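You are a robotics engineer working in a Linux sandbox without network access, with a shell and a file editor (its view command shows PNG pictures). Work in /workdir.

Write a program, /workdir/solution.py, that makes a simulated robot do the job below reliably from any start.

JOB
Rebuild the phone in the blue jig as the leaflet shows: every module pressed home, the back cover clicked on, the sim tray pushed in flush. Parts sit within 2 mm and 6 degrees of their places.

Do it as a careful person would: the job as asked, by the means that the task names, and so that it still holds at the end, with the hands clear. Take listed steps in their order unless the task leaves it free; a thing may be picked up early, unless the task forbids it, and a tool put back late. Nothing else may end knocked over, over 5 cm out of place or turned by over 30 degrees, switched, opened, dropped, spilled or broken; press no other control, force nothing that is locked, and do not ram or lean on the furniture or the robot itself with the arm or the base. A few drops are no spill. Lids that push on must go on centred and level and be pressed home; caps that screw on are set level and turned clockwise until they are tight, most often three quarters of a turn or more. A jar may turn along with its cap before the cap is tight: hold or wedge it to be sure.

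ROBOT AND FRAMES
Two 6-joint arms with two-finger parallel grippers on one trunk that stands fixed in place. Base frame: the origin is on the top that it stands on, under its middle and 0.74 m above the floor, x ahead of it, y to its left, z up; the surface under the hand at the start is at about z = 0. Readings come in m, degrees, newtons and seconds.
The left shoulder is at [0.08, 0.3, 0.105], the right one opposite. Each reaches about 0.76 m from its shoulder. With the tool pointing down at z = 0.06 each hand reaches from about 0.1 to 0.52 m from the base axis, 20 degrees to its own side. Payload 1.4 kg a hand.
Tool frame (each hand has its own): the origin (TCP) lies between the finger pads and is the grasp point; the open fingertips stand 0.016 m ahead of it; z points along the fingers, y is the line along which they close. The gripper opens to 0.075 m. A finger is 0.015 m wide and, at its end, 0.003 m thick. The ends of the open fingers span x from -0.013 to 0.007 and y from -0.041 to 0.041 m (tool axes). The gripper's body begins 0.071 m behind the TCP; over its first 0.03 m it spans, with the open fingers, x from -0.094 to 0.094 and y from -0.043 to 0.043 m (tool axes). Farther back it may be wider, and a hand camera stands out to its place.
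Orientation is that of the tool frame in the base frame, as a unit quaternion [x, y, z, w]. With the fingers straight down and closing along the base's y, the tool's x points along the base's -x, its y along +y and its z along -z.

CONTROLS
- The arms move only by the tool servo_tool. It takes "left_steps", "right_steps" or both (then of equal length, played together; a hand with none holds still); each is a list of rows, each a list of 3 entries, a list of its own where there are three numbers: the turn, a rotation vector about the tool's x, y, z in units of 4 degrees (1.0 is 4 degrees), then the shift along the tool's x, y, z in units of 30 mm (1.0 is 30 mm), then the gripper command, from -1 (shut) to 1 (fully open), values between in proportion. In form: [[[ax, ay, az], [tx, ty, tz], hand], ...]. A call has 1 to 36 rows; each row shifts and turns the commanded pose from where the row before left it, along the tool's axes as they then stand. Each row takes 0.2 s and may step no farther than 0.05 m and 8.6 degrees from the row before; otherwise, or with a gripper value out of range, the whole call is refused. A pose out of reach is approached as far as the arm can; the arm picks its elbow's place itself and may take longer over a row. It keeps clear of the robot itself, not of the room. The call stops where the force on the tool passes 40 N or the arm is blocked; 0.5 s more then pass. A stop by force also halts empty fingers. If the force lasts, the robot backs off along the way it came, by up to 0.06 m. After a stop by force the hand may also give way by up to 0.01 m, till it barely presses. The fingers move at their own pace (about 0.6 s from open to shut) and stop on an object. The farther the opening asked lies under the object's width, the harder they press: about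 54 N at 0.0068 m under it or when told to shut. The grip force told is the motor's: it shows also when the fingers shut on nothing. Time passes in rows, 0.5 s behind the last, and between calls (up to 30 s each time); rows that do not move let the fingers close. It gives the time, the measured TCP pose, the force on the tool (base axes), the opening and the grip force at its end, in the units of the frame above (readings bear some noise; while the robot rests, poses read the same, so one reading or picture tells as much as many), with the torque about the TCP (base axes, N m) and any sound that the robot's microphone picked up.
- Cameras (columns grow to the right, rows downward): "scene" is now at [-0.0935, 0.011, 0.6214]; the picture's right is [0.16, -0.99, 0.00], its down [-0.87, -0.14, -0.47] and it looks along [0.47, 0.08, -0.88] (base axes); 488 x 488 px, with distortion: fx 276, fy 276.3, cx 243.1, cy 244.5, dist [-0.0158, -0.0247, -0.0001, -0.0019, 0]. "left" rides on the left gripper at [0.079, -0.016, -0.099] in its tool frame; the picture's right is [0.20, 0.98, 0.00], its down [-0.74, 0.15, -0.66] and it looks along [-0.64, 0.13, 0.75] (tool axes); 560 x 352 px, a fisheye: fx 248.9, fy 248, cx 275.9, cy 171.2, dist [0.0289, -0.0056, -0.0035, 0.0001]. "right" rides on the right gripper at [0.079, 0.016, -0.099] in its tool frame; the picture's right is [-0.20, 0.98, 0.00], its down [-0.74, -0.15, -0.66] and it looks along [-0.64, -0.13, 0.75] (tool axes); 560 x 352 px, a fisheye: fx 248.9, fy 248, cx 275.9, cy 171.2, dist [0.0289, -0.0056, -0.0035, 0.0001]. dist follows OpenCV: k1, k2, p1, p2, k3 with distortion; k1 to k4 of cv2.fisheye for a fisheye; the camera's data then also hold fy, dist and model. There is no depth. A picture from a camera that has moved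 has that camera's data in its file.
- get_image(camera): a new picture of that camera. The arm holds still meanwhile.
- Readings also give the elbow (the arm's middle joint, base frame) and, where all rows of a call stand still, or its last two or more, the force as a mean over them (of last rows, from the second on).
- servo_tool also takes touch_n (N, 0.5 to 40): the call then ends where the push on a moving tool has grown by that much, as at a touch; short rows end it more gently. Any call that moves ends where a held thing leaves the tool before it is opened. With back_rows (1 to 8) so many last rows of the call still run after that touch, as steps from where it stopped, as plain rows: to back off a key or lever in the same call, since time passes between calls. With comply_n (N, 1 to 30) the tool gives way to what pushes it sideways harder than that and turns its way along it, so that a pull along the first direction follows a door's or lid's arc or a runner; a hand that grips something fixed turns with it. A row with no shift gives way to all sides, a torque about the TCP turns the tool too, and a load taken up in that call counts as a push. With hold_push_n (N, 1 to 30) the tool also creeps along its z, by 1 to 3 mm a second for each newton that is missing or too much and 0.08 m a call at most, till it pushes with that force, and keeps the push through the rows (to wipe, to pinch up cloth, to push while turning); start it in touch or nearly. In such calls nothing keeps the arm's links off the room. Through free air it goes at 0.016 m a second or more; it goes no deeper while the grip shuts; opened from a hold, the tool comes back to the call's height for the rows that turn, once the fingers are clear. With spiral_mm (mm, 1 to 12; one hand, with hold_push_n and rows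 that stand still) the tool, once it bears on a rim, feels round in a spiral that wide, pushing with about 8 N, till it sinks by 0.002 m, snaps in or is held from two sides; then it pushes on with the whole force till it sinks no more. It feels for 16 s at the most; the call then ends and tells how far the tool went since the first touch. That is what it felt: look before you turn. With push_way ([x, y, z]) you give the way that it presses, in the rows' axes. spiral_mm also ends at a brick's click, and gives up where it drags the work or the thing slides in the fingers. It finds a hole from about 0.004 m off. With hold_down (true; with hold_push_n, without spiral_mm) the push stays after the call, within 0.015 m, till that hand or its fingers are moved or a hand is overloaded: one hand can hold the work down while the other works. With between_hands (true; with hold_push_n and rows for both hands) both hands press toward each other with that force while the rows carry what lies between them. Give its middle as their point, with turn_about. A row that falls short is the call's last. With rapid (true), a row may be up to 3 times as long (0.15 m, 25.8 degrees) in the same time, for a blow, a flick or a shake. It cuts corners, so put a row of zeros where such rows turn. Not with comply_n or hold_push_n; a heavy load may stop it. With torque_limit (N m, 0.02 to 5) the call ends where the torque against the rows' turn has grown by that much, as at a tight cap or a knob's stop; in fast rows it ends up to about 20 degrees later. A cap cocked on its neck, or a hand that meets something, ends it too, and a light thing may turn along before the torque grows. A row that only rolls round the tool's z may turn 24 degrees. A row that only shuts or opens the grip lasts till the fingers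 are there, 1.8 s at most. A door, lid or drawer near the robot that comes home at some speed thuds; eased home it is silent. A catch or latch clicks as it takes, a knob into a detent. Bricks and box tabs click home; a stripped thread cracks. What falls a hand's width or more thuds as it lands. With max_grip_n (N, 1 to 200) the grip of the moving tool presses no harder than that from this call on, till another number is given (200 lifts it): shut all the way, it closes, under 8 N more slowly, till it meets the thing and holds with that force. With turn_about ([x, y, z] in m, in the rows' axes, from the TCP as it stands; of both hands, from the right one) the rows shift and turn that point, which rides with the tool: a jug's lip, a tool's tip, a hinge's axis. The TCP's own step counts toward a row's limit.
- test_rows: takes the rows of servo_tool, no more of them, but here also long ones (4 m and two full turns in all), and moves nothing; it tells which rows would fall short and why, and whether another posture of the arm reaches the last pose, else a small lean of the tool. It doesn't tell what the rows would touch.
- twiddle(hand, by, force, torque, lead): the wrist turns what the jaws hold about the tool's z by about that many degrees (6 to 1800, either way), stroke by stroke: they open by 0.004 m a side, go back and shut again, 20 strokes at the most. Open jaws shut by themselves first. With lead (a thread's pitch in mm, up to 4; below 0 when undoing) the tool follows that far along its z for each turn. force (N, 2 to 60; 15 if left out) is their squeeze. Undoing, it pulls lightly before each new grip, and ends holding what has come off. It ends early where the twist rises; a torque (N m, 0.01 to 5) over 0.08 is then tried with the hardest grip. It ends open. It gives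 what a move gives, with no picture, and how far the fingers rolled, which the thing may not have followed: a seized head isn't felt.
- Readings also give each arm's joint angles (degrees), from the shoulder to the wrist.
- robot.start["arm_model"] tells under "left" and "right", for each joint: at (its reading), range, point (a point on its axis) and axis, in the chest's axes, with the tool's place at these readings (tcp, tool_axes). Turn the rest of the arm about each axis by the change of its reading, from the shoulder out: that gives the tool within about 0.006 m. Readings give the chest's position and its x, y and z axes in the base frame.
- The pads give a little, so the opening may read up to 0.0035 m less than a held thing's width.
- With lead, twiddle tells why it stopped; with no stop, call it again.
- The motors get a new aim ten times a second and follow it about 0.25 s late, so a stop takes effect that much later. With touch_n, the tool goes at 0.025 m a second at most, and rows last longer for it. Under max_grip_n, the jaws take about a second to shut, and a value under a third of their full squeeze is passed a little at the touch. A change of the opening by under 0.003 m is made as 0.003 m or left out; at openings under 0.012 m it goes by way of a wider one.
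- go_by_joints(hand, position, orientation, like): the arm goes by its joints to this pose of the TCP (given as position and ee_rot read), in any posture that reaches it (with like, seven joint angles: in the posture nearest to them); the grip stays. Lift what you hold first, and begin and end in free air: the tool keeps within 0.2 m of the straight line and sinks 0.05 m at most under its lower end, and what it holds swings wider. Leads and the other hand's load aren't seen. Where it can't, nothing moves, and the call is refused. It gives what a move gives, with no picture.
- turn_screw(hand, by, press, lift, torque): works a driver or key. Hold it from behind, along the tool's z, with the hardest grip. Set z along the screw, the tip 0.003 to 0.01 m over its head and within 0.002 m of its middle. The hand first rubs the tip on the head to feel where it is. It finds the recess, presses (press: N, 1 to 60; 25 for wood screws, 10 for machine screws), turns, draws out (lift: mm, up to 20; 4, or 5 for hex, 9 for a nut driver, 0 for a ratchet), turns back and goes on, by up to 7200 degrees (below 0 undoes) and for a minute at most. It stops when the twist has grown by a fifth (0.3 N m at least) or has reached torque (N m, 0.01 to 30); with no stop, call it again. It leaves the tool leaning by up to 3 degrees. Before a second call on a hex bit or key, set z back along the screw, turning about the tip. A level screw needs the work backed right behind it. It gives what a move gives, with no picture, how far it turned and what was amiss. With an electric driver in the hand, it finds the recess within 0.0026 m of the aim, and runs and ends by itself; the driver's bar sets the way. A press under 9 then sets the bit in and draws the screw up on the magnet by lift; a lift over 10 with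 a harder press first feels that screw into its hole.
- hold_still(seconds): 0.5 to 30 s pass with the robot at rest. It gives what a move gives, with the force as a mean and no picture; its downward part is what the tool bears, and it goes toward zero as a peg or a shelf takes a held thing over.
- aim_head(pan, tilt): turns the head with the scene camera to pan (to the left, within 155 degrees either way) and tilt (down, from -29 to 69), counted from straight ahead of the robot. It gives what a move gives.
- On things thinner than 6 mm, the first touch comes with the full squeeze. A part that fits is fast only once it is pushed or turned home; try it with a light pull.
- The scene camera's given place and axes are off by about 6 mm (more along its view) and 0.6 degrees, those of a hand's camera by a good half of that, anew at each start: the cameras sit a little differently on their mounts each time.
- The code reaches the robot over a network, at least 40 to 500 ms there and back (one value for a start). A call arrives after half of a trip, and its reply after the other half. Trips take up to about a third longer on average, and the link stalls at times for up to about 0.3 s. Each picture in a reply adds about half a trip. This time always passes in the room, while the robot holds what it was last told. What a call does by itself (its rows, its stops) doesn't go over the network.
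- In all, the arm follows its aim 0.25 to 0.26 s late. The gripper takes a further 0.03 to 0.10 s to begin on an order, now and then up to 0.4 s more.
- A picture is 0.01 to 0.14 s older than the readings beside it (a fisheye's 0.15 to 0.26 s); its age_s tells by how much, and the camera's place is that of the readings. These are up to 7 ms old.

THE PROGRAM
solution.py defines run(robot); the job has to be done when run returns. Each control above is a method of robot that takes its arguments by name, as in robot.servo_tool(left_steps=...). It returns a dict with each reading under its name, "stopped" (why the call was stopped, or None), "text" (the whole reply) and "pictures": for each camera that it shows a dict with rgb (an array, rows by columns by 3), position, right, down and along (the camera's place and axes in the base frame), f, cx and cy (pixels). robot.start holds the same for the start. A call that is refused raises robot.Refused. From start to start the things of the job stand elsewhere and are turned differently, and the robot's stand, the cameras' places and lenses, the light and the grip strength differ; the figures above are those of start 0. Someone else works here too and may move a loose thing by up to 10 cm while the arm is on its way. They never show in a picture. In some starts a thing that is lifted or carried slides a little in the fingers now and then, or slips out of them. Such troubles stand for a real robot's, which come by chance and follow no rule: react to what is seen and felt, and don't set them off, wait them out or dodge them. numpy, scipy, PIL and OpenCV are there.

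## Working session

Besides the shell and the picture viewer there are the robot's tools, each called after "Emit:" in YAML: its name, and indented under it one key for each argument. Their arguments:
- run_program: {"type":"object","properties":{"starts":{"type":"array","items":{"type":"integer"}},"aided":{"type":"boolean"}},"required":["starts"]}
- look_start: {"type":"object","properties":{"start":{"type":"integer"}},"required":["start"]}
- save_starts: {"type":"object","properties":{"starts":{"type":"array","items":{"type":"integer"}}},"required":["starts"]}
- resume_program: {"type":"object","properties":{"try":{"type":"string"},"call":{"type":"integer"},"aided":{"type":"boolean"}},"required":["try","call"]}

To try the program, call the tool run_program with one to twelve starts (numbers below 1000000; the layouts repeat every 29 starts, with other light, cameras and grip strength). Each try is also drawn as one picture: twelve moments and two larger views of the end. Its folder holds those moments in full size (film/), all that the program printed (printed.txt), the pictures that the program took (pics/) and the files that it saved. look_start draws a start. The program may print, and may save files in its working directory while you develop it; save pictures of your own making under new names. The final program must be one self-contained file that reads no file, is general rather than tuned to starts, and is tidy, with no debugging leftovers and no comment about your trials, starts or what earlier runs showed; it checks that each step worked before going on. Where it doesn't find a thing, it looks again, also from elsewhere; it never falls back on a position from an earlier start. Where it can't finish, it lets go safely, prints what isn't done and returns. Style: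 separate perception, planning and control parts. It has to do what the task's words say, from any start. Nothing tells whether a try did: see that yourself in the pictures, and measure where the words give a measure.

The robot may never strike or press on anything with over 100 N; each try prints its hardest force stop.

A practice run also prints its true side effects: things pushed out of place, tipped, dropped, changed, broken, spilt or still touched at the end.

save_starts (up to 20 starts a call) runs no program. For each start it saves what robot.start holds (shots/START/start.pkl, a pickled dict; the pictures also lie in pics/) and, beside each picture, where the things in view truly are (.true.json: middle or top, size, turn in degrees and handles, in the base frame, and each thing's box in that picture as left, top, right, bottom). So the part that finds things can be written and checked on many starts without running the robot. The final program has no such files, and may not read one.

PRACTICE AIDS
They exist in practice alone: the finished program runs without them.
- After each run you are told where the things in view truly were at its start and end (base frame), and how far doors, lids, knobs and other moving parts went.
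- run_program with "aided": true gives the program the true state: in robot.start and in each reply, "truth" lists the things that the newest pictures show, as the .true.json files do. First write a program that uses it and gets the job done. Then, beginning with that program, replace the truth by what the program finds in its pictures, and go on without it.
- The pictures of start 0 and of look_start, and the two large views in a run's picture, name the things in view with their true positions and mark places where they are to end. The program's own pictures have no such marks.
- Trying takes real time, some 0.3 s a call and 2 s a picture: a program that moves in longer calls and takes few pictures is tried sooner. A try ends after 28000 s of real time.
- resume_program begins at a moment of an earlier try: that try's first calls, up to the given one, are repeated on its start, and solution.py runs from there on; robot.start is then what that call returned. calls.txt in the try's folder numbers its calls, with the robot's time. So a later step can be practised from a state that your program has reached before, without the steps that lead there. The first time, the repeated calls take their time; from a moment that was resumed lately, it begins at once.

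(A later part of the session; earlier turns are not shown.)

```bash
cd /workdir && cat src/d_search.py src/g_plan.py
```

```text
def camera_pose(picture):
    """Where a picture says that its camera was."""
    result = np.eye(4)
    result[:3, :3] = Rotation.from_matrix(np.c_[picture["right"], picture["down"], picture["along"]]).as_matrix()
    result[:3, 3] = np.multiply(picture["position"], 1000)
    return result


def top_view(lens, image, camera, area, height, cell):
    """The picture laid onto a level plane: rows run along y, columns along x."""
    x, y = np.meshgrid(np.arange(area[0], area[1], cell), np.arange(area[2], area[3], cell))
    points = carry(inverse(camera), np.stack([x, y, np.full(x.shape, height)], -1))
    pixels = lens.project(points).astype(np.float32)
    inside = cv2.remap(lens.usable.astype(np.uint8), pixels, None, cv2.INTER_NEAREST) * (points[..., 2] > 0)
    return cv2.remap(image, pixels, None, cv2.INTER_LINEAR, borderMode=cv2.BORDER_REPLICATE), inside > 0, pixels


def top_drawing(solids, cell):
    """A model seen from straight above, in the layout of `top_view`, and where it has features."""
    radius = max(np.linalg.norm(solid.points[:, :2], axis=1).max() for solid in solids)
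    half, distance = int(radius / cell) + 6, 5000.0
    lens = Lens({"f": distance / cell, "fy": distance / cell, "cx": half, "cy": half, "dist": np.zeros(5),
                 "model": "plain", "rgb": np.empty((2 * half + 1, 2 * half + 1))})
    drawing = Drawing(lens, [Body(solids, pose((0, 0, distance), (180, 0, 0)))], (slice(0, 2 * half + 1),) * 2)
    return drawing.paint()[::-1], grow(drawing.share([0])[::-1] > 0, 3)


def propose_places(lens, image, camera, solids, area, height, cell, count):
    """Likeliest places (x, y, yaw) of a model lying level in an area, best first."""
    drawn, outline = top_drawing(solids, cell)
    half = len(drawn) // 2
    wider = np.add(area, np.multiply([-1, 1, -1, 1], half * cell))
    seen, inside, _ = top_view(lens, image, camera, wider, height, cell)
    seen, drawn = texture(seen, 1, 6.0) * inside[..., None], texture(drawn, 1, 6.0) * outline[..., None]
    energy, own = (seen ** 2).sum(-1), (drawn ** 2).sum()
    yaws = np.linspace(-180, 180, 4 * max(6, half // 2), endpoint=False)
    scores = []
    for yaw in yaws:
        turn = cv2.getRotationMatrix2D((half, half), -yaw, 1)
        tile, shape = (cv2.warpAffine(layer, turn, outline.shape) for layer in (drawn, outline.astype(np.float32)))
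        power = cv2.matchTemplate(energy, shape, cv2.TM_CCORR).clip(0)
        scores.append(cv2.matchTemplate(seen, tile, cv2.TM_CCORR) / np.sqrt(own * (power + 0.2 * own)))
    scores, places, near = np.array(scores), [], max(2, half // 4)
    for _ in range(count):
        turn, row, column = np.unravel_index(scores.argmax(), scores.shape)
        places.append((area[0] + column * cell, area[2] + row * cell, yaws[turn], scores.max()))
        scores[abs(wrap(yaws - yaws[turn])) < 50, max(row - near, 0):row + near, max(column - near, 0):column + near] = -1
    return places


def tones(colours):
    """Brightness and two hues, on a logarithmic scale."""
    return np.log(np.float32(colours) + 15) @ np.float32([[1 / 3, 1, 0.5], [1 / 3, -1, 0.5], [1 / 3, 0, -1]])


class Backdrop:
    """A picture set against a drawing of all that is known to be there. It tells
    for each pixel how much likelier it is to show a face of some other colour."""

    OWN_SPREAD = np.float32([0.14, 0.035, 0.04])
    OTHER_SPREAD = np.float32([0.2, 0.055, 0.07])
    SHADES = {True: (0.7, 1.0, 1.35), False: (0.3, 0.45, 0.7)}
    GLARES = (0, 25, 60, 130)
    CHANCE = 4.0

    def __init__(self, lens, image, bodies):
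        whole = slice(0, lens.height), slice(0, lens.width)
        drawing = Drawing(lens, bodies, whole)
        self.lens, self.seen, self.known = lens, tones(image), {}
        self.visible = visible_area(lens, drawing, bodies, whole, 2)
        self.nearness = drawing.nearness[::lens.FINE, ::lens.FINE]
        patch = np.where(self.visible, drawing.patch[::lens.FINE, ::lens.FINE], -1)
        gain = np.median(image[patch == 0], 0) / COLOURS["table"]
        usual = colours = drawing.colours * gain
        light = np.ones(patch.shape + (1,), np.float32)
        for _ in range(2):
            found = np.array([np.median(np.vstack([(image / light)[patch == index], *[colour] * 9]), 0)
                              for index, colour in enumerate(usual)])
            level = (found.sum(1, keepdims=True) / usual.sum(1, keepdims=True)).clip(0.5, 1.6)
            colours = found.clip(0.82 * level * usual, 1.22 * level * usual)
            drawn = soften(drawing.paint(colours), 0.9)
            apart = self.seen - tones(drawn * light)
            weight = self.visible * np.exp(-((apart / (0.5, 0.06, 0.06)) ** 2).sum(-1) / 2).astype(np.float32)
            light = light * np.exp(soften(weight * apart[..., 0], 20) / (soften(weight, 20) + 0.01))[..., None]
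        self.light, expected = light * gain, tones(drawn * light)
        self.strange = np.float32((image + 20) * ((gain * COLOURS["table"] + 20) / (drawn + 20)) ** 0.7 - 20)
        likeness = []
        for shift in product((-2, 0, 2), repeat=2):
            apart = self.seen - np.roll(expected, shift, (0, 1))
            apart[..., 0] /= np.where(apart[..., 0] < 0, 2, 1)
            likeness.append(self._density(apart, self.OWN_SPREAD))
        self.likeness = np.log(np.max(likeness, 0) + self.CHANCE)

    @staticmethod
    def _density(apart, spread):
        return np.exp(-np.square(apart / spread).sum(-1) / 2) / spread.prod() / 15.7

    def odds(self, colour, upward):
        if (colour, upward) not in self.known:
            looks = [np.multiply(COLOURS[colour], shade) + glare for shade in self.SHADES[upward] for glare in self.GLARES]
            density = np.mean([self._density(self.seen - tones((look * self.light).clip(0, 255)), self.OTHER_SPREAD) for look in looks], 0)
            self.known[colour, upward] = np.float32(self.visible * (np.log(density + self.CHANCE / 4) - self.likeness + 0.7))
        return self.known[colour, upward]

    def salience(self, solids):
        return np.max([self.odds(solid.colour, upward) for solid in solids for upward in (True, False)], 0)

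    def spots(self, camera, part, area, count):
        """Pixels around which there is a blot of a part's colours and about its size, best first."""
        radius = np.sqrt(part.size[0] * part.size[1]) / 2
        seen, inside, pixels = top_view(self.lens, self.salience(part.solids).clip(0), camera, area, 15, radius / 4)
        blots = soften(seen * inside, 2.5) - 0.8 * soften(seen * inside, 7)
        peaks = np.argwhere((blots == cv2.dilate(blots, np.ones((7, 7), np.uint8))) & (blots > 0.03))
        return [pixels[tuple(peak)] for peak in sorted(peaks, key=lambda peak: -blots[tuple(peak)])[:count]]

    def guesses(self, camera, part, spot):
        """For each way of lying, the pose near a pixel that suits the picture best, with a score."""
        column, row = spot.round().astype(int).clip(3)
        ray = camera[:3, :3] @ self.lens.rays(spot)
        distance = 1 / max(self.nearness[row - 3:row + 4, column - 3:column + 4].max(), -ray[2] / camera[2, 3])
        extent = part.size.max() * self.lens.focal[0] / distance
        scale = max(1, int(extent / 22))
        lens, reach, maps = self.lens.reduced(scale), int(0.4 * extent / scale) + 2, {}
        found = []
        for lie in part.lies:
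            period = part.symmetry if abs(lie[2, 2]) > 0.5 else 360
            middle = camera[:3, 3] + ray * (distance + (lie @ part.centre)[2, 3] / ray[2])
            options = []
            for yaw in np.arange(0, period, 15):
                place = flat_pose(*middle, yaw) @ at_height(lie @ part.centre, 0) @ inverse(part.centre)
                bodies = [Body(part.solids, inverse(camera) @ place)]
                window = window_of(lens, bodies, 1)
                if min(side.stop - side.start for side in window) < 3:
                    continue
                drawing, scores = Drawing(lens, bodies, window, inverse(camera)[:3, 2]), 0
                for face in {key[1:3] for key in drawing.keys[1:]}:
                    if face not in maps:
                        odds = self.odds(*face)[:lens.height * scale, :lens.width * scale]
                        maps[face] = np.pad(cv2.resize(odds, (lens.width, lens.height), interpolation=cv2.INTER_AREA), reach)
                    share = drawing.coarse(np.array([key[1:3] == face for key in drawing.keys])[drawing.patch])
                    area = maps[face][window[0].start:window[0].stop + 2 * reach, window[1].start:window[1].stop + 2 * reach]
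                    scores = scores + cv2.matchTemplate(area, share, cv2.TM_CCORR)
                _, score, _, shift = cv2.minMaxLoc(np.float32(scores))
                other = camera[:3, :3] @ self.lens.rays(spot + (np.array(shift) - reach) * scale)
                options.append((score * (scale * distance / self.lens.focal[0]) ** 2,
                                pose((middle[2] - camera[2, 3]) * (other / other[2] - ray / ray[2])) @ place))
            found += sorted(options, key=lambda option: -option[0])[:1]
        return found

    def spill(self, bodies):
        """How much of the last body's main colour there is around it: little for a thing, much for a patch of a larger one."""
        window = window_of(self.lens, bodies[-1:], 8)
        inside = Drawing(self.lens, bodies, window).share([len(bodies) - 1]) > 0.2
        around = grow(inside, 5) & ~grow(inside, 2)
        return self.salience(bodies[-1].solids[:1])[window][around].clip(0).sum() / (around.sum() + 1)


# ----------------------------------------------------------------------------
# Planning: which hand takes a part, and how.
# ----------------------------------------------------------------------------

class Trouble(Exception):
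    """A step did not work."""


TRAVEL_HEIGHT = 52.0
SEARCH_HEIGHT = 80.0
LEAST_ROOM = 3.0
LEAST_OVERLAP = 1.4
LETTING_GO = 4.0
GREATEST_FALL = 22.0
PROUD = 1.2  # how high a part that snaps in rests until it is pressed
PARKING = {"left": hand_pose((245, 330, 145), 0, 15), "right": hand_pose((245, -330, 145), 0, 15)}


@dataclass(eq=False)
class Grasp:
    """A hand, which of a part's grips it uses, its tip's pose in the part's frame, the part's width
    between the fingers, how much higher they could hold it, and their opening as they come down."""
    side: str
    kind: int
    pose: np.ndarray
    width: float
    spare: float
    cost: float
    opening: float = WIDEST

    def likeness(self, other):
        """What it costs to try this after another one has failed."""
        return 4 * (self.kind == other.kind) + 6 * (np.linalg.norm(turn_of(inverse(self.pose) @ other.pose)) < 8)


def leaning_pose(point, yaw, pitch):
    """Tip pose whose lower corner is at the point's height."""
    return raised(hand_pose(point, yaw, pitch), 0.4 * TIP_LENGTH * abs(np.sin(np.radians(pitch))))


def on_its_corner(tip, point):
    """A tip pose, moved so that the fingertips' lowest spot is at a point."""
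    corner = 0.4 * TIP_LENGTH * np.sign(tip[2, 0].round(1)) * tip[:3, 0]
    return pose(point + corner - tip[:3, 3]) @ tip


def overhang(tip, points):
    """How far below the fingertips the lowest of some points hangs, which are given in the tip's axes."""
    return -(points @ tip[2, :3]).min()


def headroom(relief, tip, narrowest, widest):
    """How far a tip pose must be raised for the fingers to clear the relief at these openings."""
    points = []
    for height in (0, 1, 2, 4, 7, 11, 16, 22, 30):
        along = np.arange(TIP_LENGTH / 2, -TIP_LENGTH / 2 - 0.9 * height - 0.1, -0.75)
        across = np.arange(narrowest / 2 + 0.3, widest / 2 + 3.5 + 0.19 * height, 0.5)
        points.append(np.stack(np.meshgrid(along, np.r_[across, -across], -height), -1).reshape(-1, 3))
    points = carry(tip, np.vstack(points))
    return float((relief(points) - points[:, 2]).max())


def strain(scene, side, tips):
    """Cost of working at each set of tip poses, for the arm and for the gripper's nearness to tall things.
    It is infinite where a pose is out of reach, at its own height or at that of travel."""
    tips = np.array([[[tip, at_height(tip, max(TRAVEL_HEIGHT, tip[2, 3]))] for tip in row] for row in tips])
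    angles = scene.estimate.angles(side, tips)
    room = scene.estimate.chains[side].room(angles).min((1, 2))
    stretch = np.nan_to_num(np.clip(85 - angles[..., 2], 0, None)).max((1, 2))
    body = (GRIPPER_BODY @ np.swapaxes(tips[:, :, 0, :3, :3], -1, -2)) + tips[:, :, :1, :3, 3]
    crowding = (scene.skyline(body) - body[..., 2]).clip(0, 100).max((1, 2))
    return np.where(room < LEAST_ROOM, np.inf, 0.15 * stretch + np.clip(8 - room, 0, None) + 0.3 * crowding)


def grasps(scene, part, places):
    """The ways to hold a part at all of these places, best first."""
    ways = []
    for rank, grip in enumerate(part.grips):
        flank = carry(flat_pose(*grip.point, grip.yaws[0]), (0, grip.width / 2 - 0.4, 0))
        spare = part.height(flank) - grip.point[2] - LEAST_OVERLAP
        ways += [(rank, leaning_pose(grip.point, yaw, pitch), grip.width, spare, 10 * rank + 0.8 * abs(pitch - grip.pitches[0]))
                 for yaw in grip.yaws for pitch in grip.pitches]
    found = []
    for side in PARKING:
        costs = strain(scene, side, [[place @ way[1] for place in places] for way in ways])
        found += [Grasp(side, *way[:4], way[4] + cost) for way, cost in zip(ways, costs) if cost < np.inf]
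    return sorted(found, key=lambda grasp: grasp.cost)


def with_room(grasp, place, relief):
    """A grasp raised and narrowed until the fingers clear what is around the part; None if they cannot."""
    tip, options = place @ grasp.pose, []
    for gap, handicap in ((8 + 0.1 * grasp.width, 0), (LETTING_GO, 0.5)):
        opening = min(grasp.width + gap, WIDEST)
        lift = max(headroom(relief, tip, grasp.width, opening), 0)
        options.append((lift + handicap, lift, opening))
    _, lift, opening = min(options)
    if lift > grasp.spare:
        return None
    upward = tip[2, :3] * (1, 0, 1)
    return replace(grasp, pose=grasp.pose @ pose(lift * upward / (upward @ upward)), spare=grasp.spare - lift, opening=opening)


def viewpoints(scene, centre, height):
    """Hands and tip poses from which to search around a place, the easiest and most different first."""
    found = []
    for yaw in range(-180, 180, 45):
        tips = [flat_pose(*centre[:2], 0, yaw) @ hand_pose((ahead, 0, height), 0, pitch)
                for ahead, pitch in ((20, -10), (20, 0), (-10, 0), (-50, 0), (-110, 0))]
        clear = [(points[:, 2] > scene.skyline(points)).all() for points in (carry(tip, hand_outline(WIDEST)) for tip in tips)]
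        options = [(cost + 4 * rank if clear[rank] else np.inf, side, rank) for side in PARKING
                   for rank, cost in enumerate(strain(scene, side, [[tip] for tip in tips]))]
        cost, side, rank = min(options)
        if cost < np.inf:
            found.append((cost + 10 * (yaw % 90 > 0), side, tips[rank]))
    return [entry[1:] for entry in sorted(found, key=lambda entry: entry[0])]


def stopovers(scene, part, here, seat):
    """Free places on the table to set a part down and take it anew, best first."""
    outline = np.array([(x, y, 0) for x in np.linspace(-0.5, 0.5, 5) for y in np.linspace(-0.5, 0.5, 9)]) * part.size
    shifts = sorted(np.mgrid[-300:301:15, -300:301:15].reshape(2, -1).T, key=np.linalg.norm)
    found = []
    for turn in (45, -45, 75, -75, 110, -110, 0):
        places = [flat_pose(*(here[:2, 3] + shift), 0, yaw_of(here) + turn) for shift in shifts]
        room = scene.clearance(part, np.array([carry(place, outline) for place in places])).min(1)
        for place in [place for place, free in zip(places, room) if free > 20][:60:6]:
            legs = [grasps(scene, part, ends) for ends in ((here, place), (place, seat))]
            if all(legs):
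                found.append((legs[0][0].cost + legs[1][0].cost + 0.05 * np.linalg.norm(place[:2, 3] - here[:2, 3]), place))
    return [place for _, place in sorted(found, key=lambda entry: entry[0])]


def body_clears(scene, part, tips):
    """For each tip pose, whether the gripper's body stays over the table and over all that stands on it."""
    points = np.array([carry(tip, GRIPPER_BODY) for tip in tips])
    return (points[..., 2] > scene.ceiling(part, points) + 4).all(-1)


def rough_grasps(scene, part, place):
    """The ways to hold a part however it lies: by two sides of its main block, in the middle or near an end."""
    low, high = part.solids[0].cage[[0, -1]]
    size, slopes, ways = high - low, abs(place[2, :3]), []
    for axis in [axis for axis in (0, 1) if slopes[axis] < 0.72 and size[axis] < WIDEST - 8] or [2]:
        along, upright = sorted({0, 1, 2} - {axis}, key=lambda other: slopes[other])
        end = max(size[along] / 2 - 6, 0) * (axis < 2)
        for shift, across, pitch in product({-end, 0, end}, (place[:3, axis], -place[:3, axis]), range(-40, 41, 10)):
            yaw, roll = np.degrees([np.arctan2(-across[0], across[1]), np.arcsin(across[2])])
            middle = flat_pose(*carry(place, (low + high) / 2 + shift * np.eye(3)[along]), yaw) @ pose(turn=(roll, 0, 0))
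            ways.append((len(part.grips) + axis, middle @ on_its_corner(hand_pose((0, 0, 0), 0, pitch), np.array([0, 0, -5])),
                         size[axis], 5 + size[upright] / 2 - LEAST_OVERLAP,
                         0.1 * abs(pitch) + 0.15 * max(pitch, 0) + 0.3 * abs(roll) + 2 * (shift != 0)))
    tips = [way[1] for way in ways]
    clear, relief, found = body_clears(scene, part, tips), scene.relief(part), []
    for side in PARKING:
        for (kind, tip, width, spare, cost), extra, free in zip(ways, strain(scene, side, [[tip] for tip in tips]), clear):
            if free and extra < np.inf:
                found.append(with_room(Grasp(side, kind, inverse(place) @ tip, width, spare, cost + extra), place, relief))
    return list(filter(None, found))


def leanings(part, grasp):
    """Costs and tip poses over the origin that turn a held part toward face up, as low as the table allows; best first."""
    load, hand, found = carry(inverse(grasp.pose), part.skin), hand_outline(grasp.opening), []
    for pitch, roll in product(range(-80, 81, 5), (0, 35, -35)):
        tip = pose(turn=(roll, 0, 0)) @ hand_pose((0, 0, 0), 0, pitch)
        height = max(overhang(tip, load), overhang(tip, GRIPPER_BODY) + 7, overhang(tip, hand) + 2)
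        fall = height - overhang(tip, load)
        if fall < GREATEST_FALL:
            found.append((np.hypot(tilt_of(tip @ inverse(grasp.pose)), 15) + 0.3 * fall, raised(tip, height)))
    return sorted(found, key=lambda entry: entry[0])


def turnovers(scene, part, tried, near):
    """Grasps of a part that lies awkwardly, each with a tip pose to let it go at a free place; best first."""
    spots = np.mgrid[180:WORK_AREA[1]:20, WORK_AREA[2]:WORK_AREA[3]:20].reshape(2, -1).T
    room = scene.clearance(part, spots) - part.size.max() / 2
    penalties = 0.03 * np.linalg.norm(spots - near[:2], axis=1) + 0.4 * (45 - room).clip(0)
    stands = [(penalties[index], flat_pose(*spots[index], 0, yaw))
              for index in penalties.argsort()[:60:3] if room[index] > 10 for yaw in range(-180, 180, 30)]
    plans = [(cost + grasp.cost + sum(map(grasp.likeness, tried)), grasp, tip)
             for grasp in rough_grasps(scene, part, scene.place_of(part)) for cost, tip in leanings(part, grasp)[:5:2]]
    for _, grasp, tip in sorted(plans, key=lambda plan: plan[0]) if stands else ():
        tips = [stand @ tip for _, stand in stands]
        costs = strain(scene, grasp.side, [[tip] for tip in tips]) + [penalty for penalty, _ in stands]
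        costs[~body_clears(scene, part, tips)] = np.inf
        yield from ((grasp, tips[index]) for index in costs.argsort()[:6:5] if costs[index] < np.inf)


def release_height(part, grasp, tip, relief):
    """How far over its seat to let a part go, so that neither it nor the opening fingers knock on the phone.
    The cover gets the most room, since what a knock shifts under it cannot be seen."""
    touching = max(DECK - part.seat[2], PROUD * part.snaps)
    room = 6.5 if part is BACK_COVER else 2 + part.size.max() / 70
    return max(headroom(relief, tip, grasp.width, grasp.width + LETTING_GO) + 2.3, touching + room)


def pressing_pose(tip, point, solids):
    """A tip pose, moved so that the shut fingers bear on the solids over a point."""
    return on_its_corner(tip, np.r_[point[:2], surface(solids, np.array([point[:2]], float))])


def pushing_poses(seat):
    """Tip poses at which the back of the shut fingers, held upright, has pushed the tray home."""
    end = carry(seat, (-SIM_TRAY.size[0] / 2, 0, -3.5))
    return [hand_pose(end, yaw_of(seat) + yaw, pitch) @ pose((TIP_LENGTH / 2, 0, 0))
            for pitch in (46, 50) for yaw in (0, 15, -15, 30, -30)]


def overlooking_poses(seat):
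    """Tip poses from which the camera looks down on the tray's outer end."""
    end = carry(seat, (-SIM_TRAY.size[0] / 2, 0, 0))
    return [hand_pose((*end[:2], TRAVEL_HEIGHT), yaw_of(seat) + yaw, pitch)
            for pitch in (0, 15) for yaw in (0, 25, -25, 50, -50)]
```

```bash
cd /workdir && cp -r src dev/src_1215 && cat src/b_models.py | sed -n 1,200p; cat dev/harness.py | head -120; cat dev/exp12.py
```

```text
# ----------------------------------------------------------------------------
# Models of the things. Each has its origin in the middle of its underside and,
# once built in, its axes along the jig's: y toward the phone's camera end.
# ----------------------------------------------------------------------------

COLOURS = {
    "table": (185, 150, 100), "finger": (62, 60, 58), "blue": (55, 125, 215), "pad": (62, 62, 62),
    "screw": (205, 205, 205), "case": (165, 165, 165), "deck": (150, 152, 156), "rib": (62, 62, 64),
    "slot": (15, 15, 15), "pink": (200, 155, 170), "post": (170, 130, 140), "green": (40, 125, 70),
    "navy": (70, 95, 170), "chip": (65, 65, 68), "die": (100, 100, 108), "gold": (220, 175, 60),
    "steel": (200, 200, 202), "copper": (215, 125, 65), "white": (225, 225, 215), "black": (55, 55, 55),
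    "red": (190, 55, 50), "glass": (50, 52, 65), "yellow": (240, 200, 60), "orange": (230, 140, 40),
    "teal": (65, 165, 160),
}

POST_TOP = 14.0
DECK = 28.0
RIM = 30.0
POCKETS = [  # middle, size and floor
    (-5.5, -12.3, 43.5, 47.9, 25.4), (0, -57.1, 54.2, 12.1, 25.4), (-14, -43.7, 26.3, 12.7, 25.4),
    (6.4, -43.7, 12.7, 12.7, 25.5), (18.6, 55.1, 14.7, 14.4, 24.6), (1.9, 55.1, 13.4, 13.3, 25.1),
    (-16.6, 55, 18.2, 11.2, 25.2)]


def jig_solids():
    solids = [box(0, 0, 83.5, 180.2, 0, 5.7, "blue"), box(0, 0, 51.9, 144.5, 5.7, 22, "pad")]
    for a in (1, -1):
        solids.append(span(-16, 16, 66.6 * a, 72.2 * a, 5.7, 26.9, "blue"))
        for b in (1, -1):
            solids += [disc(34.2 * a, 82.4 * b, 5.6, 5.7, 7.5, "screw"),
                       span(30.6 * a, 36.1 * a, 44.2 * b, 58.2 * b, 5.7, 26.9, "blue")]
    outer, inner = rounded(56.75, 128.75, 3.75, 3), rounded(55, 127, 2.85, 3)
    solids += [box(0, 0, 60, 132, 22.4, DECK - 0.07, "case", 5.4), prism(inner, 26, DECK, "deck")]
    for x, y, size_x, size_y, _ in POCKETS:
        low, high = rounded(size_x, size_y, 0) + (x, y), rounded(size_x + 2.15, size_y + 2.15, 0) + (x, y)
        solids.append(Solid([(*p, DECK - 0.7) for p in low] + [(*p, DECK + 0.02) for p in high], "rib", "deck"))
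    for x, y, size_x, size_y, floor in POCKETS:
        solids.append(Solid(box(x, y, size_x, size_y, floor, DECK - 0.68, "rib").points, "rib", "deck"))
    solids += ring(outer, inner, 25, RIM, "rib")
    solids += [box(0, y, 55.2, 1.24, 27, 29.05, "rib") for y in (46.35, 12.2)]
    return solids + [span(-30.03, -29, 20.7, 37.5, 25.2, 27.15, "slot")]


def finger_solids(opening, margin=0.0):
    """Both fingers in the tip's axes: the tool's, moved to the middle of the fingertips' edge."""
    sections = [(-0.8, -6, 6, -0.14, 2.7), (-27.3, -30.7, 5.7, 0.83, 7.66), (-67.7, -56.7, 6, 3.3, 24.4)]
    corners = [[(x, 0.5065 * opening + y, z + margin) for x in (back - margin, front + margin)
                for y in (inner - margin, outer + margin)] for z, back, front, inner, outer in sections]
    return [Solid(np.array(lower + upper) * (1, side, 1), "finger")
            for side in (1, -1) for lower, upper in zip(corners, corners[1:])]


TIP_IN_TOOL = pose((-0.8, 0, 16.5))
TIP_LENGTH = 12.0
WIDEST = 75.0
PALM = [span(-30, 9, -80, 80, -96, -62, "finger")]
GRIPPER_BODY = np.array([*product((-94, -47, 47, 94), (-43, 0, 43), (-87.5, -117.5)), *product((-10,), (-85, 85), (-70,)),
                         *product((-50, 50), (-45, 45), (-160, -210))])


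def hand_outline(opening):
    return np.vstack([GRIPPER_BODY, *(solid.points for solid in finger_solids(opening))])


@dataclass
class Grip:
    """A way to hold a part: the hand's yaws, the place of the fingertips' middle,
    the part's width there, and the pitches that the hand may have, best first."""
    yaws: tuple
    point: tuple
    width: float
    pitches: tuple = (0, 5, -5, 10, -10, 15, -15, 20, -20)


ACROSS_X, ACROSS_Y = (90, -90), (0, 180)


@dataclass(eq=False)
class Part:
    """`grips` are listed best first. `post` is its stand's place and size on its rest.
    It looks the same after a turn by `symmetry`, and its underside is `hollow` so deep.
    `lies` are the poses in which it can lie on a level top: face up, face down, and on its sides."""
    name: str
    solids: list
    rest: str
    post: tuple
    seat: tuple
    grips: list
    snaps: bool = True
    symmetry: float = 360.0
    hollow: float = 0.0

    def __post_init__(self):
        self.size = np.ptp(np.vstack([solid.points for solid in self.solids]), axis=0)
        self.top = self.height((0, 0))
        half = self.size[:2] / 2 - 0.6
        grid = np.stack(np.meshgrid(*[np.linspace(-end, end, 2 + int(end)) for end in half]), -1).reshape(-1, 2)
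        tops = surface(self.solids, grid)
        sole = self.hollow * (abs(grid) < half - 0.1).all(1)
        self.skin = np.vstack([np.c_[grid, sole][tops > 0], np.c_[grid, tops][tops > 0]])
        self.centre = pose((0, 0, self.size[2] / 2))
        sides = [(90, 0, 0), (0, 90, 0), (-90, 0, 0), (0, -90, 0)][:int(np.ceil(self.symmetry / 90))]
        self.lies = []
        for turn in [(0, 0, 0), (180, 0, 0)] + sides:
            height = abs(pose(turn=turn)[2, :3]) @ self.size
            if height < 7 * self.size[2]:
                self.lies.append(pose((0, 0, height / 2), turn) @ inverse(self.centre))

    def height(self, place):
        return surface(self.solids, np.array([place[:2]], float))[0]


def both_ways(size_x, size_y, z):
    return [Grip(ACROSS_Y, (0, 0, z), size_y), Grip(ACROSS_X, (0, 0, z), size_x)]


def shield_solids(size_x, size_y, height, colour, holes):
    inside = Solid(box(0, 0, size_x - 1.6, size_y - 1.6, -0.02, 2, colour).points, colour, colour)
    return [box(0, 0, size_x, size_y, 0, height, colour, 1.5), inside] + [
        box(*hole, 1.1, 1.1, 2.2, height + 0.03, "black") for hole in holes]


def camera_solids(side, barrel, glass, colour):
    return [box(0, 0, side, side, 0, 5.1, "steel"), disc(0, 0, barrel, 1, 7.8, colour), disc(0, 0, glass, 1, 7.9, "glass")]


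PORT_BOARD = Part(
    "port board",
    [box(0, 0, 53.7, 11.5, 0, 1.35, "navy"), box(22.3, 2.2, 7.6, 6.3, 0.5, 2.3, "gold"),
     box(11, 0, 6, 7.9, 0.5, 4.3, "chip"), box(0, -1.5, 8.4, 7.4, 0.5, 4.2, "steel"),
     box(-17.1, 0, 11.9, 7.9, 0.5, 4.3, "chip")],
    "module rest", (-45.1, -42.1, 34.6, 7.6, 14), (0, -57.1, 25.4),
    [Grip(ACROSS_Y, (0, 0, -1.4), 11.5), Grip(ACROSS_Y, (-17.1, 0, 1.4), 7.9), Grip(ACROSS_Y, (13, 0, 1.4), 7.9)])
MAIN_BOARD = Part(
    "main board",
    [box(0, 0, 53.7, 32.1, 0, 1.6, "green"), box(-10, 0, 23, 19, 1, 3.65, "chip"), box(-10, 0, 12.1, 12.2, 1, 3.75, "die"),
     box(15, 8, 13.8, 9.9, 1, 3.55, "chip"), box(22.3, -11.2, 6.6, 6, 1, 1.9, "gold")],
    "board rest", (-45, 30, 39.5, 20.5, 14.3), (0, 29.3, DECK), both_ways(53.7, 32, -1.2) + [Grip(ACROSS_Y, (-10, 0, 1.6), 19)])
RADIO_SHIELD = Part(
    "radio shield", shield_solids(16.8, 12.9, 2.8, "copper", [(-4, 0), (4, 0)]),
    "board rest", (60.1, -40.1, 10.4, 7.4, 16), (15, 37.3, 29.5), both_ways(17, 13, 0), symmetry=180, hollow=2)
SHIELD_PLATE = Part(
    "shield plate", shield_solids(26.1, 22.1, 3, "steel", product((-8, 0, 8), (-6, 6))),
    "board rest", (-55, -28.2, 17.2, 14.5, 16), (-10, 29.3, 29.5), both_ways(26, 22, 0), symmetry=180, hollow=2)
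EARPIECE = Part(
    "earpiece", [box(0, 0, 17.1, 9.9, 0, 6, "white", 0.8), box(0, 0, 12.8, 4.8, 1, 6.05, "chip")],
    "board rest", (60.2, -2.1, 11.4, 7.2, 14), (-16.6, 55, 25.4), both_ways(17, 10, 3), snaps=False, symmetry=180)
SMALL_CAMERA = Part(
    "small camera", camera_solids(11.5, 10.1, 5.75, "red"),
    "board rest", (60.2, 36, 7.7, 7.9, 14), (1.9, 55.1, 25.1), both_ways(11.5, 11.5, 2.3), symmetry=90)
LARGE_CAMERA = Part(
    "large camera", camera_solids(12.5, 10.9, 6.7, "black"),
    "board rest", (18, 36, 8.6, 8.3, 14), (18.6, 55.1, 24.6), both_ways(12.5, 12.5, 2.3), symmetry=90)
MOTOR = Part(
    "vibration motor", [disc(0, 0, 11.3, 0, 5.7, "gold"), disc(0, 0, 7, 1, 5.8, "chip")],
    "module rest", (14.1, -2, 7.6, 7.5, 14), (6.4, -43.7, 25.3), both_ways(11.3, 11.3, 2.7), snaps=False, symmetry=0.1)
LOUDSPEAKER = Part(
    "loudspeaker", [box(0, 0, 25.7, 11.9, 0, 6.4, "black", 1), box(0, 0, 18.3, 8.3, 1, 6.5, "steel")],
    "module rest", (14.1, -42.1, 17.8, 7.7, 14), (-14, -43.7, 25.4), both_ways(25.7, 12, 3.2), symmetry=180)
BATTERY = Part(
    "battery", [box(0, 0, 42.5, 47.2, 0, 5.95, "chip"), span(-21.2, 21.2, 17.4, 23.65, 5, 6, "yellow")],
    "module rest", (-46.1, 24.2, 28, 33, 14), (-5.5, -12.3, 25.4), both_ways(42.5, 47, 2.8)[::-1], snaps=False)
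LINK_STRIP = Part(
    "link strip",
    [box(0, 0, 8.4, 76, 0, 2.25, "orange")] + [box(0, y, 7.9, 7.7, 2.25, 4.6, "steel") for y in (-34.2, 34.2)],
    "module rest", (60.3, 4, 5.4, 47.4, 14), (22.3, -18, 28.1),
    [Grip(ACROSS_X, (0, y, -0.5), 8.4) for y in (0, -18, 18, -32, 32)], symmetry=180)
BACK_COVER = Part(
    "back cover",
    [box(0, 0, 59.5, 132, 0, 7.6, "teal", 5.7), box(10.6, 54.7, 33.8, 18.2, 1, 7.7, "black", 4.7),
     disc(18.9, 54.7, 12.1, 1, 7.8, "steel"), disc(2.5, 54.7, 10.8, 1, 7.8, "steel"),
     disc(18.9, 54.7, 9.4, 1, 7.85, "glass"), disc(2.5, 54.7, 8.35, 1, 7.85, "glass")],
    None, None, (0, 0, DECK), [Grip(ACROSS_X, (0, y, 2.5), 60) for y in (0, -25, 25)], hollow=5)
SIM_TRAY = Part(
    "sim tray",
    [span(-12.6, 15.1, -8.05, 8.05, 0, 1.45, "steel"), span(-15.1, -12.6, -8, 8, 0, 1.75, "teal"),
     span(-8, 7.8, -5.5, 5.5, 0.5, 1.55, "white"), span(-2.8, 6.3, -3.85, 3.85, 0.5, 1.6, "gold")],
    "board rest", (2, -28.2, 19.8, 11.5, 14), (-15, 29.1, 25.1),
    [Grip((0,), (-10, 0, -3.2), 16, (30, 25, 35)), Grip((0,), (-12.5, 0, -2.4), 16, (20, 15)),
     Grip((0,), (-14.5, 0, -1.4), 16, (10, 5, 0))], snaps=False)

LEAFLET_ORDER = [PORT_BOARD, MAIN_BOARD, RADIO_SHIELD, SHIELD_PLATE, EARPIECE, SMALL_CAMERA, LARGE_CAMERA,
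                 LOUDSPEAKER, MOTOR, BATTERY, LINK_STRIP, BACK_COVER, SIM_TRAY]


def rest_solids(name):
    return [box(0, 0, 170, 120, 0, 6, "pink")] + [
        box(*part.post[:4], 6, part.post[4], "post") for part in LEAFLET_ORDER if part.rest == name]


FIXTURES = {"jig": jig_solids(), "board rest": rest_solids("board rest"), "module rest": rest_solids("module rest")}


import pickle, time, os
np.set_printoptions(suppress=True, linewidth=220, precision=2)
LOG = open('log.txt', 'w')
def log(*a): print(*a, file=LOG, flush=True)
JOB = []
RESUME = open('/workdir/dev/resume.txt').read().split() if os.path.exists('/workdir/dev/resume.txt') else []
class Spy:
    def __init__(s, robot):
        s.r = robot; s.start = robot.start; s.Refused = robot.Refused; s.n = 0; s.pics = 0; s.rec = []; s.truth = robot.start.get('truth'); s.looks = {}; s.states = {}; s.saved = None
        if RESUME:
            d = pickle.load(open('/workdir/runs/%s/states.pkl' % RESUME[0], 'rb')); s.n = int(RESUME[1]); s.start = d['start']; s.saved = d['states'][s.n]; s.pics = s.saved['pics']
    def __getattr__(s, name):
        def call(**k):
            t = time.time(); r = getattr(s.r, name)(**k); s.n += 1
            if r.get('truth'): s.truth = r['truth']
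            s.rec.append((name, k, {a: b for a, b in r.items()}))
            if name == 'get_image': s.pics += 1; log('   #%d picture %d %s' % (s.n, s.pics, k['camera'])); return r
            if name == 'test_rows': log('   #%d test' % s.n, r['text'][:150].replace('\n', ' ')); return r
            h = 'left' if 'left_steps' in k or k.get('hand') == 'left' else 'right'
            extra = [l[:110] for l in r['text'].split('\n') if not l.startswith(('clock', 'left_', 'right_', 'chest', 'head', 'left joints', 'right joints'))]
            log('   #%d %s %s rows %d %s t=%.1f F=%s op=%.1f gf=%s' % (s.n, name[:5], h, len(k.get(h + '_steps', [])), {a: b for a, b in k.items() if not a.endswith('_steps')} or '', r['clock'], r[h + '_force'], r[h + '_opening'] * 1000, r[h + '_grip_force']), 'NOTE %s' % extra if extra else '')
            return r
        return call
    def save(s):
        pickle.dump(dict(start=s.start, rec=s.rec, looks=s.looks, first_pic=s.saved['pics'] if s.saved else 0), open('rec.pkl', 'wb'))
        pickle.dump(dict(start=s.start, states=s.states), open('states.pkl', 'wb'))
def snap(scene, hand, name, focus=None, k=3):
    image, bodies = scene.last
    w = window_of(hand.lens, [focus or bodies[0]], 25 if focus else 8)
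    if min(p.stop - p.start for p in w) < 8: return
    s = Comparison(hand.lens, image, bodies, w)
    im = np.hstack([((a.clip(0, 255) / 255) ** 0.7 * 255)[::-1, ::-1, ::-1] for a in (s.seen, s.model)]).astype(np.uint8)
    cv2.imwrite(name + '.png', cv2.resize(im, None, fx=k, fy=k, interpolation=cv2.INTER_CUBIC))
def true_of(robot, name):
    for t in robot.truth or []:
        if name in t['name'] and 'centre' in t: return np.array(t['centre']) * 1000, (t['yaw'] + 270) % 360 - 180, t['tilt'], np.array(t['foot_top_z']) * 1000
real_run = run
def run(robot):
    robot = Spy(robot)
    try: main(robot)
    finally:
        if JOB: robot.states[robot.n] = state_of(JOB[0], robot); log('== @%d end' % robot.n)
        robot.save()
def state_of(job, robot):
    return pickle.loads(pickle.dumps(dict(pics=robot.pics, state=job.estimate.state, cov=job.estimate.covariance, busy=job.busy, grasp=job.grasp and vars(job.grasp), taken_from=job.taken_from, afar=job.scene.from_afar, charts=job.scene.charts, head=job.scene.head_turn,
        hands={k: {a: b for a, b in vars(h).items() if a not in ('robot', 'estimate', 'chain', 'lens')} for k, h in job.hands.items()},
        parts={p.name: vars(w) for p, w in job.scene.parts.items()})))
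def restore(job, robot):
    d = robot.saved
    if not d: return False
    n = len(d['state']); job.estimate.state[:n] = d['state']; job.estimate.covariance[:n, :n] = d['cov']; job.busy = (d['busy'] or [None])[0] if isinstance(d['busy'], list) else d['busy']
    if d.get('grasp'): job.grasp = Grasp(**d['grasp'])
    job.taken_from = d.get('taken_from'); job.scene.from_afar = d.get('afar', {}); job.scene.head_turn = d.get('head', 0); job.scene.charts = d.get('charts') or [d['room']]
    for k, h in d['hands'].items(): vars(job.hands[k]).update(h)
    job.scene.parts.update({p: Whereabouts(**d['parts'][p.name]) for p in LEAFLET_ORDER if p.name in d['parts']})
    return True
def instrument(job, robot, snaps=True):
    JOB.append(job); S = job.scene; E = job.estimate; old = S.look
    def look(hand, fixture, part=None, freedom=None, **k):
        t = time.time(); before = hand.tip; r = old(hand, fixture, part, freedom, **k)
        a = S.last[1][0]; b = S.last[1][2] if len(S.last[1]) > 2 else None
        msg = 'L%d %s m%.2f s%.1f jump %s tip %s' % (robot.pics, fixture[:3], a.match, getattr(E, 'surprise', -1), (hand.tip - before)[:3, 3].round(1), (inverse(E.place(fixture)) @ hand.tip)[:3, 3].round(1))
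        if b is not None and b.covariance is not None:
            ref = flat_pose(*part.seat) if fixture == 'jig' else flat_pose(*part.post[:2], POST_TOP) if part.post else np.eye(4)
            msg += ' | m%.2f e%.2f px%d rel %s' % (b.match, b.evidence, b.pixels, twist_of(inverse(a.pose @ ref) @ b.pose).round(1))
        tr = true_of(robot, part.name) if part is not None and robot.truth else None
        if tr: msg += ' TRUE %s %.0f tilt %s' % (tr[0], tr[1], tr[2])
        log(msg)
        robot.looks[robot.pics] = dict(side=hand.side, fixture=fixture, part=part and part.name, call=robot.n, anchor=a.pose, subject=None if b is None else b.pose, mount=hand.mount, opening=hand.opening, parts={p.name: dict(vars(w)) for p, w in S.parts.items()}, truth=robot.truth, angles=hand.angles, tip=hand.tip, place=E.place(fixture))
        if snaps and (b is not None or part is not None): snap(S, hand, 'L%03d' % robot.pics, b or a, 3 if b else 2)
        return r
    S.look = look
    note = S.note
    def noted(part, place, *a):
        note(part, place, *a); log('NOTE', part.name, S.parts[part].holder, (place @ part.centre)[:3, 3].round(), round(yaw_of(place)), 'tilt', round(tilt_of(place)), 'TRUE', true_of(robot, part.name))
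    S.note = noted
    for name in [n for n in vars(Job) if not n.startswith('_') and n not in ('seat', 'travel', 'align', 'take_turn', 'look', 'reachable', 'watch_load', 'watch_part', 'mend', 'build_in', 'visits', 'shift', 'stance') and callable(vars(Job)[n])]:
        def wrapped(*a, _f=getattr(job, name), _n=name, **k):
            robot.states[robot.n] = state_of(job, robot)
            log('== @%d' % robot.n, _n, *[getattr(x, 'name', None) or (x.side + ' yaw %.0f pitch %.0f' % (yaw_of(x.pose @ pose(turn=(0, 180, 0))), -np.degrees(np.arcsin(x.pose[2, 0]))) + ' cost %.1f' % x.cost if isinstance(x, Grasp) else '') for x in a], 'wall %.0f' % (time.time() - T0)); return _f(*a, **k)
        setattr(job, name, wrapped)
T0 = time.time()
def main(robot):
    job = Job(robot); instrument(job, robot); restored = restore(job, robot)
    first = LEAFLET_ORDER.index(next(p for p in LEAFLET_ORDER if p.name.startswith(RESUME[2].replace('_', ' ')))) if len(RESUME) > 2 else 0
    last = LEAFLET_ORDER.index(next(p for p in LEAFLET_ORDER if p.name.startswith(RESUME[3].replace('_', ' ')))) if len(RESUME) > 3 else 12
    try:
        restored or job.begin()
        for i, part in list(enumerate(LEAFLET_ORDER))[first:last + 1]:
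            if part is BACK_COVER and (i > first or not RESUME): job.inspect(LEAFLET_ORDER[:i])
            job.fit_in(part)
            job.mend(LEAFLET_ORDER[:i + 1])
            log('RESULT', part.name, true_of(robot, part.name), true_of(robot, 'phone frame'))
    except (Trouble, robot.Refused) as t:
        log('STOPPED', t); print('STOPPED', t)
    job.retire()
```

```bash
cd /workdir && grep -n "TROUBLE\|== @\|HOME" runs/038_start96/log.txt | cut -c1-170 | sed -n 1,80p
```

```text
1:== @0 begin wall 1
4:== @2 survey wall 7
15:== @3 fit_in port board wall 15
16:== @3 fetch port board wall 15
17:== @3 choose port board  wall 15
19:== @4 pick port board right yaw 0 pitch 0 cost 3.1 wall 18
34:== @13 lay_in port board wall 37
59:== @27 press port board right yaw 0 pitch 0 cost 3.1 wall 71
60:== @27 bear_on port board right yaw 0 pitch 0 cost 3.1  wall 71
77:== @39 lies_home port board wall 92
91:HOME port board 3 [-0.04 -0.45 -0.38] (array([318.,  13.,  27.]), 0.0, 0, array([25., 30.]))
93:== @49 fit_in main board wall 120
94:== @49 fetch main board wall 120
95:== @49 choose main board  wall 120
97:== @50 pick main board left yaw 0 pitch 0 cost 0.0 wall 121
112:== @59 lay_in main board wall 140
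140:== @76 press main board left yaw 0 pitch 0 cost 0.0 wall 178
141:== @76 bear_on main board left yaw 0 pitch 0 cost 0.0  wall 178
154:== @85 lies_home main board wall 191
172:HOME main board 3 [ 0.02 -0.12 -0.23] (array([318.,  99.,  29.]), -1.0, 0, array([28., 31.]))
174:== @98 fit_in radio shield wall 217
175:== @98 fetch radio shield wall 217
176:== @98 choose radio shield  wall 217
179:== @100 pick radio shield left yaw 0 pitch 0 cost 0.0 wall 222
194:== @109 lay_in radio shield wall 239
217:== @121 press radio shield left yaw 0 pitch 0 cost 0.0 wall 269
218:== @121 bear_on radio shield left yaw 0 pitch 0 cost 0.0  wall 269
230:== @129 lies_home radio shield wall 284
243:HOME radio shield 3 [ 0.2  -0.46  0.43] (array([333., 107.,  31.]), 0.0, 0, array([29., 32.]))
245:== @138 fit_in shield plate wall 301
246:== @138 fetch shield plate wall 301
247:== @138 choose shield plate  wall 301
249:== @139 pick shield plate left yaw 0 pitch 0 cost 0.0 wall 301
263:== @147 lay_in shield plate wall 319
291:== @164 press shield plate left yaw 0 pitch 0 cost 0.0 wall 356
292:== @164 bear_on shield plate left yaw 0 pitch 0 cost 0.0  wall 356
304:== @172 lies_home shield plate wall 369
318:HOME shield plate 3 [-0.02 -0.11  0.58] (array([308.,  99.,  31.]), 0.0, 0, array([29., 32.]))
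320:== @182 fit_in earpiece wall 389
321:== @182 fetch earpiece wall 389
322:== @182 choose earpiece  wall 389
325:== @184 pick earpiece left yaw 0 pitch 0 cost 0.0 wall 394
339:== @192 lay_in earpiece wall 413
369:TROUBLE earpiece the earpiece has landed beside its seat
370:== @209 recover earpiece wall 450
371:== @209 survey wall 450
383:== @211 find earpiece  wall 457
388:== @214 confirm earpiece  wall 481
395:== @218 press earpiece left yaw 0 pitch 0 cost 0.0 wall 507
396:== @218 bear_on earpiece left yaw 0 pitch 0 cost 0.0  wall 507
415:== @232 lies_home earpiece wall 527
428:HOME earpiece 3 [1.83 0.05 0.86] (array([303., 125.,  29.]), -2.0, 8, array([24., 33.]))
429:== @241 ease_in earpiece left yaw 0 pitch 0 cost 0.0 wall 544
430:== @241 bear_on earpiece left yaw 0 pitch 0 cost 0.0   wall 544
446:== @252 bear_on earpiece left yaw 0 pitch 0 cost 0.0   wall 570
463:== @264 bear_on earpiece left yaw 0 pitch 0 cost 0.0   wall 591
478:== @275 bear_on earpiece left yaw 0 pitch 0 cost 0.0   wall 609
492:== @285 bear_on earpiece left yaw 0 pitch 0 cost 0.0  wall 624
505:== @294 lies_home earpiece wall 638
518:HOME earpiece 3 [-0.31  0.03 -0.04] (array([301., 125.,  28.]), 0.0, 0, array([25., 31.]))
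520:== @303 fit_in small camera wall 660
521:== @303 fetch small camera wall 660
522:== @303 choose small camera  wall 660
524:== @304 pick small camera left yaw 0 pitch 0 cost 0.0 wall 661
540:== @314 lay_in small camera wall 681
577:== @336 press small camera left yaw 0 pitch 0 cost 0.0 wall 725
578:== @336 bear_on small camera left yaw 0 pitch 0 cost 0.0  wall 725
590:== @344 lies_home small camera wall 737
603:HOME small camera 3 [0.13 0.   0.09] (array([320., 125.,  28.]), 0.0, 0, array([25., 32.]))
605:== @353 fit_in large camera wall 754
606:== @353 fetch large camera wall 754
607:== @353 choose large camera  wall 754
609:== @354 pick large camera left yaw 0 pitch 0 cost 0.0 wall 755
638:== @375 lay_in large camera wall 776
673:== @395 press large camera left yaw 0 pitch 0 cost 0.0 wall 803
674:== @395 bear_on large camera left yaw 0 pitch 0 cost 0.0  wall 803
686:== @403 lies_home large camera wall 815
699:HOME large camera 3 [-0.05 -0.08  0.77] (array([336., 125.,  28.]), 1.0, 0, array([25., 32.]))
701:== @412 fit_in loudspeaker wall 831
702:== @412 fetch loudspeaker wall 831
```

```bash
cd /workdir && awk '/fit_in battery/{f=1} f' runs/038_start96/log.txt | grep -v "^   #" | grep -n "TROUBLE\|== @\|HOME\|search\|confirm\|NOTE" | cut -c1-210 | sed -n 1,60p
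```

```text
1:== @715 fit_in battery wall 1396
2:== @715 fetch battery wall 1396
3:== @715 choose battery  wall 1396
4:== @717 pick battery right yaw 90 pitch 5 cost 9.7 wall 1401
11:== @730 lay_in battery wall 1419
22:== @740 press battery right yaw 90 pitch 5 cost 9.7 wall 1437
23:== @740 bear_on battery right yaw 90 pitch 5 cost 9.7  wall 1437
27:== @753 lies_home battery wall 1451
33:HOME battery 3 [ 0.14 -0.05 -1.35] (array([312.,  57.,  28.]), 0.0, 0, array([25., 31.]))
34:== @771 ease_in battery right yaw 90 pitch 5 cost 9.7 wall 1488
35:== @771 bear_on battery right yaw 90 pitch 5 cost 9.7   wall 1488
40:== @784 bear_on battery right yaw 90 pitch 5 cost 9.7   wall 1510
45:== @794 bear_on battery right yaw 90 pitch 5 cost 9.7   wall 1524
50:== @805 bear_on battery right yaw 90 pitch 5 cost 9.7   wall 1539
54:== @816 bear_on battery right yaw 90 pitch 5 cost 9.7  wall 1553
58:== @825 lies_home battery wall 1566
64:HOME battery 3 [ 0.59 -0.02 -1.22] (array([312.,  57.,  28.]), 0.0, 0, array([25., 31.]))
65:== @843 ease_in battery right yaw 90 pitch 5 cost 9.7 wall 1599
66:== @843 bear_on battery right yaw 90 pitch 5 cost 9.7   wall 1599
70:== @857 bear_on battery right yaw 90 pitch 5 cost 9.7   wall 1624
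75:== @870 bear_on battery right yaw 90 pitch 5 cost 9.7   wall 1641
79:== @879 bear_on battery right yaw 90 pitch 5 cost 9.7   wall 1657
83:== @888 bear_on battery right yaw 90 pitch 5 cost 9.7  wall 1670
87:== @896 lies_home battery wall 1682
93:HOME battery 3 [ 0.54 -0.31 -0.7 ] (array([313.,  57.,  28.]), 0.0, 0, array([25., 31.]))
94:== @914 take_out battery wall 1724
95:== @914 choose battery  wall 1724
96:TROUBLE battery the battery does not go home
97:== @914 recover battery wall 1725
98:== @914 survey wall 1725
110:== @916 find battery  wall 1731
111:search [(np.float64(0.78), array([320.,  62.,  31.]), 0, 0)]
112:== @919 confirm battery  wall 1746
113:confirm [(np.float64(0.0), array([320.,  62.,  31.]), 0, 0)]
114:confirm [(np.float64(0.39), array([321.,  62.,  32.]), 0, 7), (np.float64(0.39), array([320.,  62.,  31.]), 0, 6)]
115:search [(np.float64(0.85), array([318.,  65.,  34.]), 0, 8)]
116:search [(np.float64(0.87), array([317.,  61.,  33.]), 2, 5)]
117:search []
118:search [(np.float64(1.16), array([324.,  62.,  33.]), -2, 9), (np.float64(1.1), array([562.,  70.,  31.]), -87, 174), (np.float64(1.07), array([574.,  74.,   3.]), 0, 180), (np.float64(1.07), array([574.,  
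119:== @940 confirm battery  wall 1855
120:== @940 confirm battery  wall 1856
121:search [(np.float64(0.72), array([424., 252.,  31.]), 87, 159), (np.float64(0.7), array([424., 279.,   3.]), 0, 180), (np.float64(0.63), array([423., 282.,   3.]), -5, 0), (np.float64(0.58), array([424., 25
122:search [(np.float64(1.12), array([311.,  67.,  33.]), -2, 0)]
123:== @946 confirm battery  wall 1884
124:confirm [(np.float64(0.68), array([321.,  62.,  35.]), 0, 12), (np.float64(0.0), array([311.,  67.,  33.]), -2, 0)]
125:confirm [(np.float64(0.77), array([318.,  64.,  32.]), 2, 7), (np.float64(0.43), array([319.,  63.,  29.]), 1, 0), (np.float64(0.0), array([311.,  67.,  33.]), -2, 0)]
126:confirm [(np.float64(0.85), array([317.,  62.,  34.]), 1, 2), (np.float64(0.63), array([319.,  62.,  28.]), 2, 0), (np.float64(0.6), array([318.,  61.,  33.]), 2, 6), (np.float64(0.0), array([311.,  67.,  3
127:NOTE battery jig [317.  62.  34.] 1 tilt 2 TRUE (array([313.,  57.,  28.]), 0.0, 0, array([25., 31.]))
128:== @958 press battery left yaw -90 pitch 0 cost 0.0 wall 1946
129:== @958 bear_on battery left yaw -90 pitch 0 cost 0.0  wall 1946
133:== @967 lies_home battery wall 1959
139:HOME battery 3 [ 0.57  0.22 -1.24] (array([313.,  57.,  28.]), 0.0, 0, array([25., 31.]))
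140:== @984 ease_in battery left yaw -90 pitch 0 cost 0.0 wall 1999
141:== @984 bear_on battery left yaw -90 pitch 0 cost 0.0   wall 1999
145:== @994 bear_on battery left yaw -90 pitch 0 cost 0.0   wall 2020
149:== @1004 bear_on battery left yaw -90 pitch 0 cost 0.0   wall 2035
153:== @1013 bear_on battery left yaw -90 pitch 0 cost 0.0   wall 2049
157:== @1022 bear_on battery left yaw -90 pitch 0 cost 0.0  wall 2064
161:== @1030 lies_home battery wall 2077
167:HOME battery 3 [ 0.51  0.31 -1.19] (array([313.,  58.,  28.]), 0.0, 0, array([25., 31.]))
```

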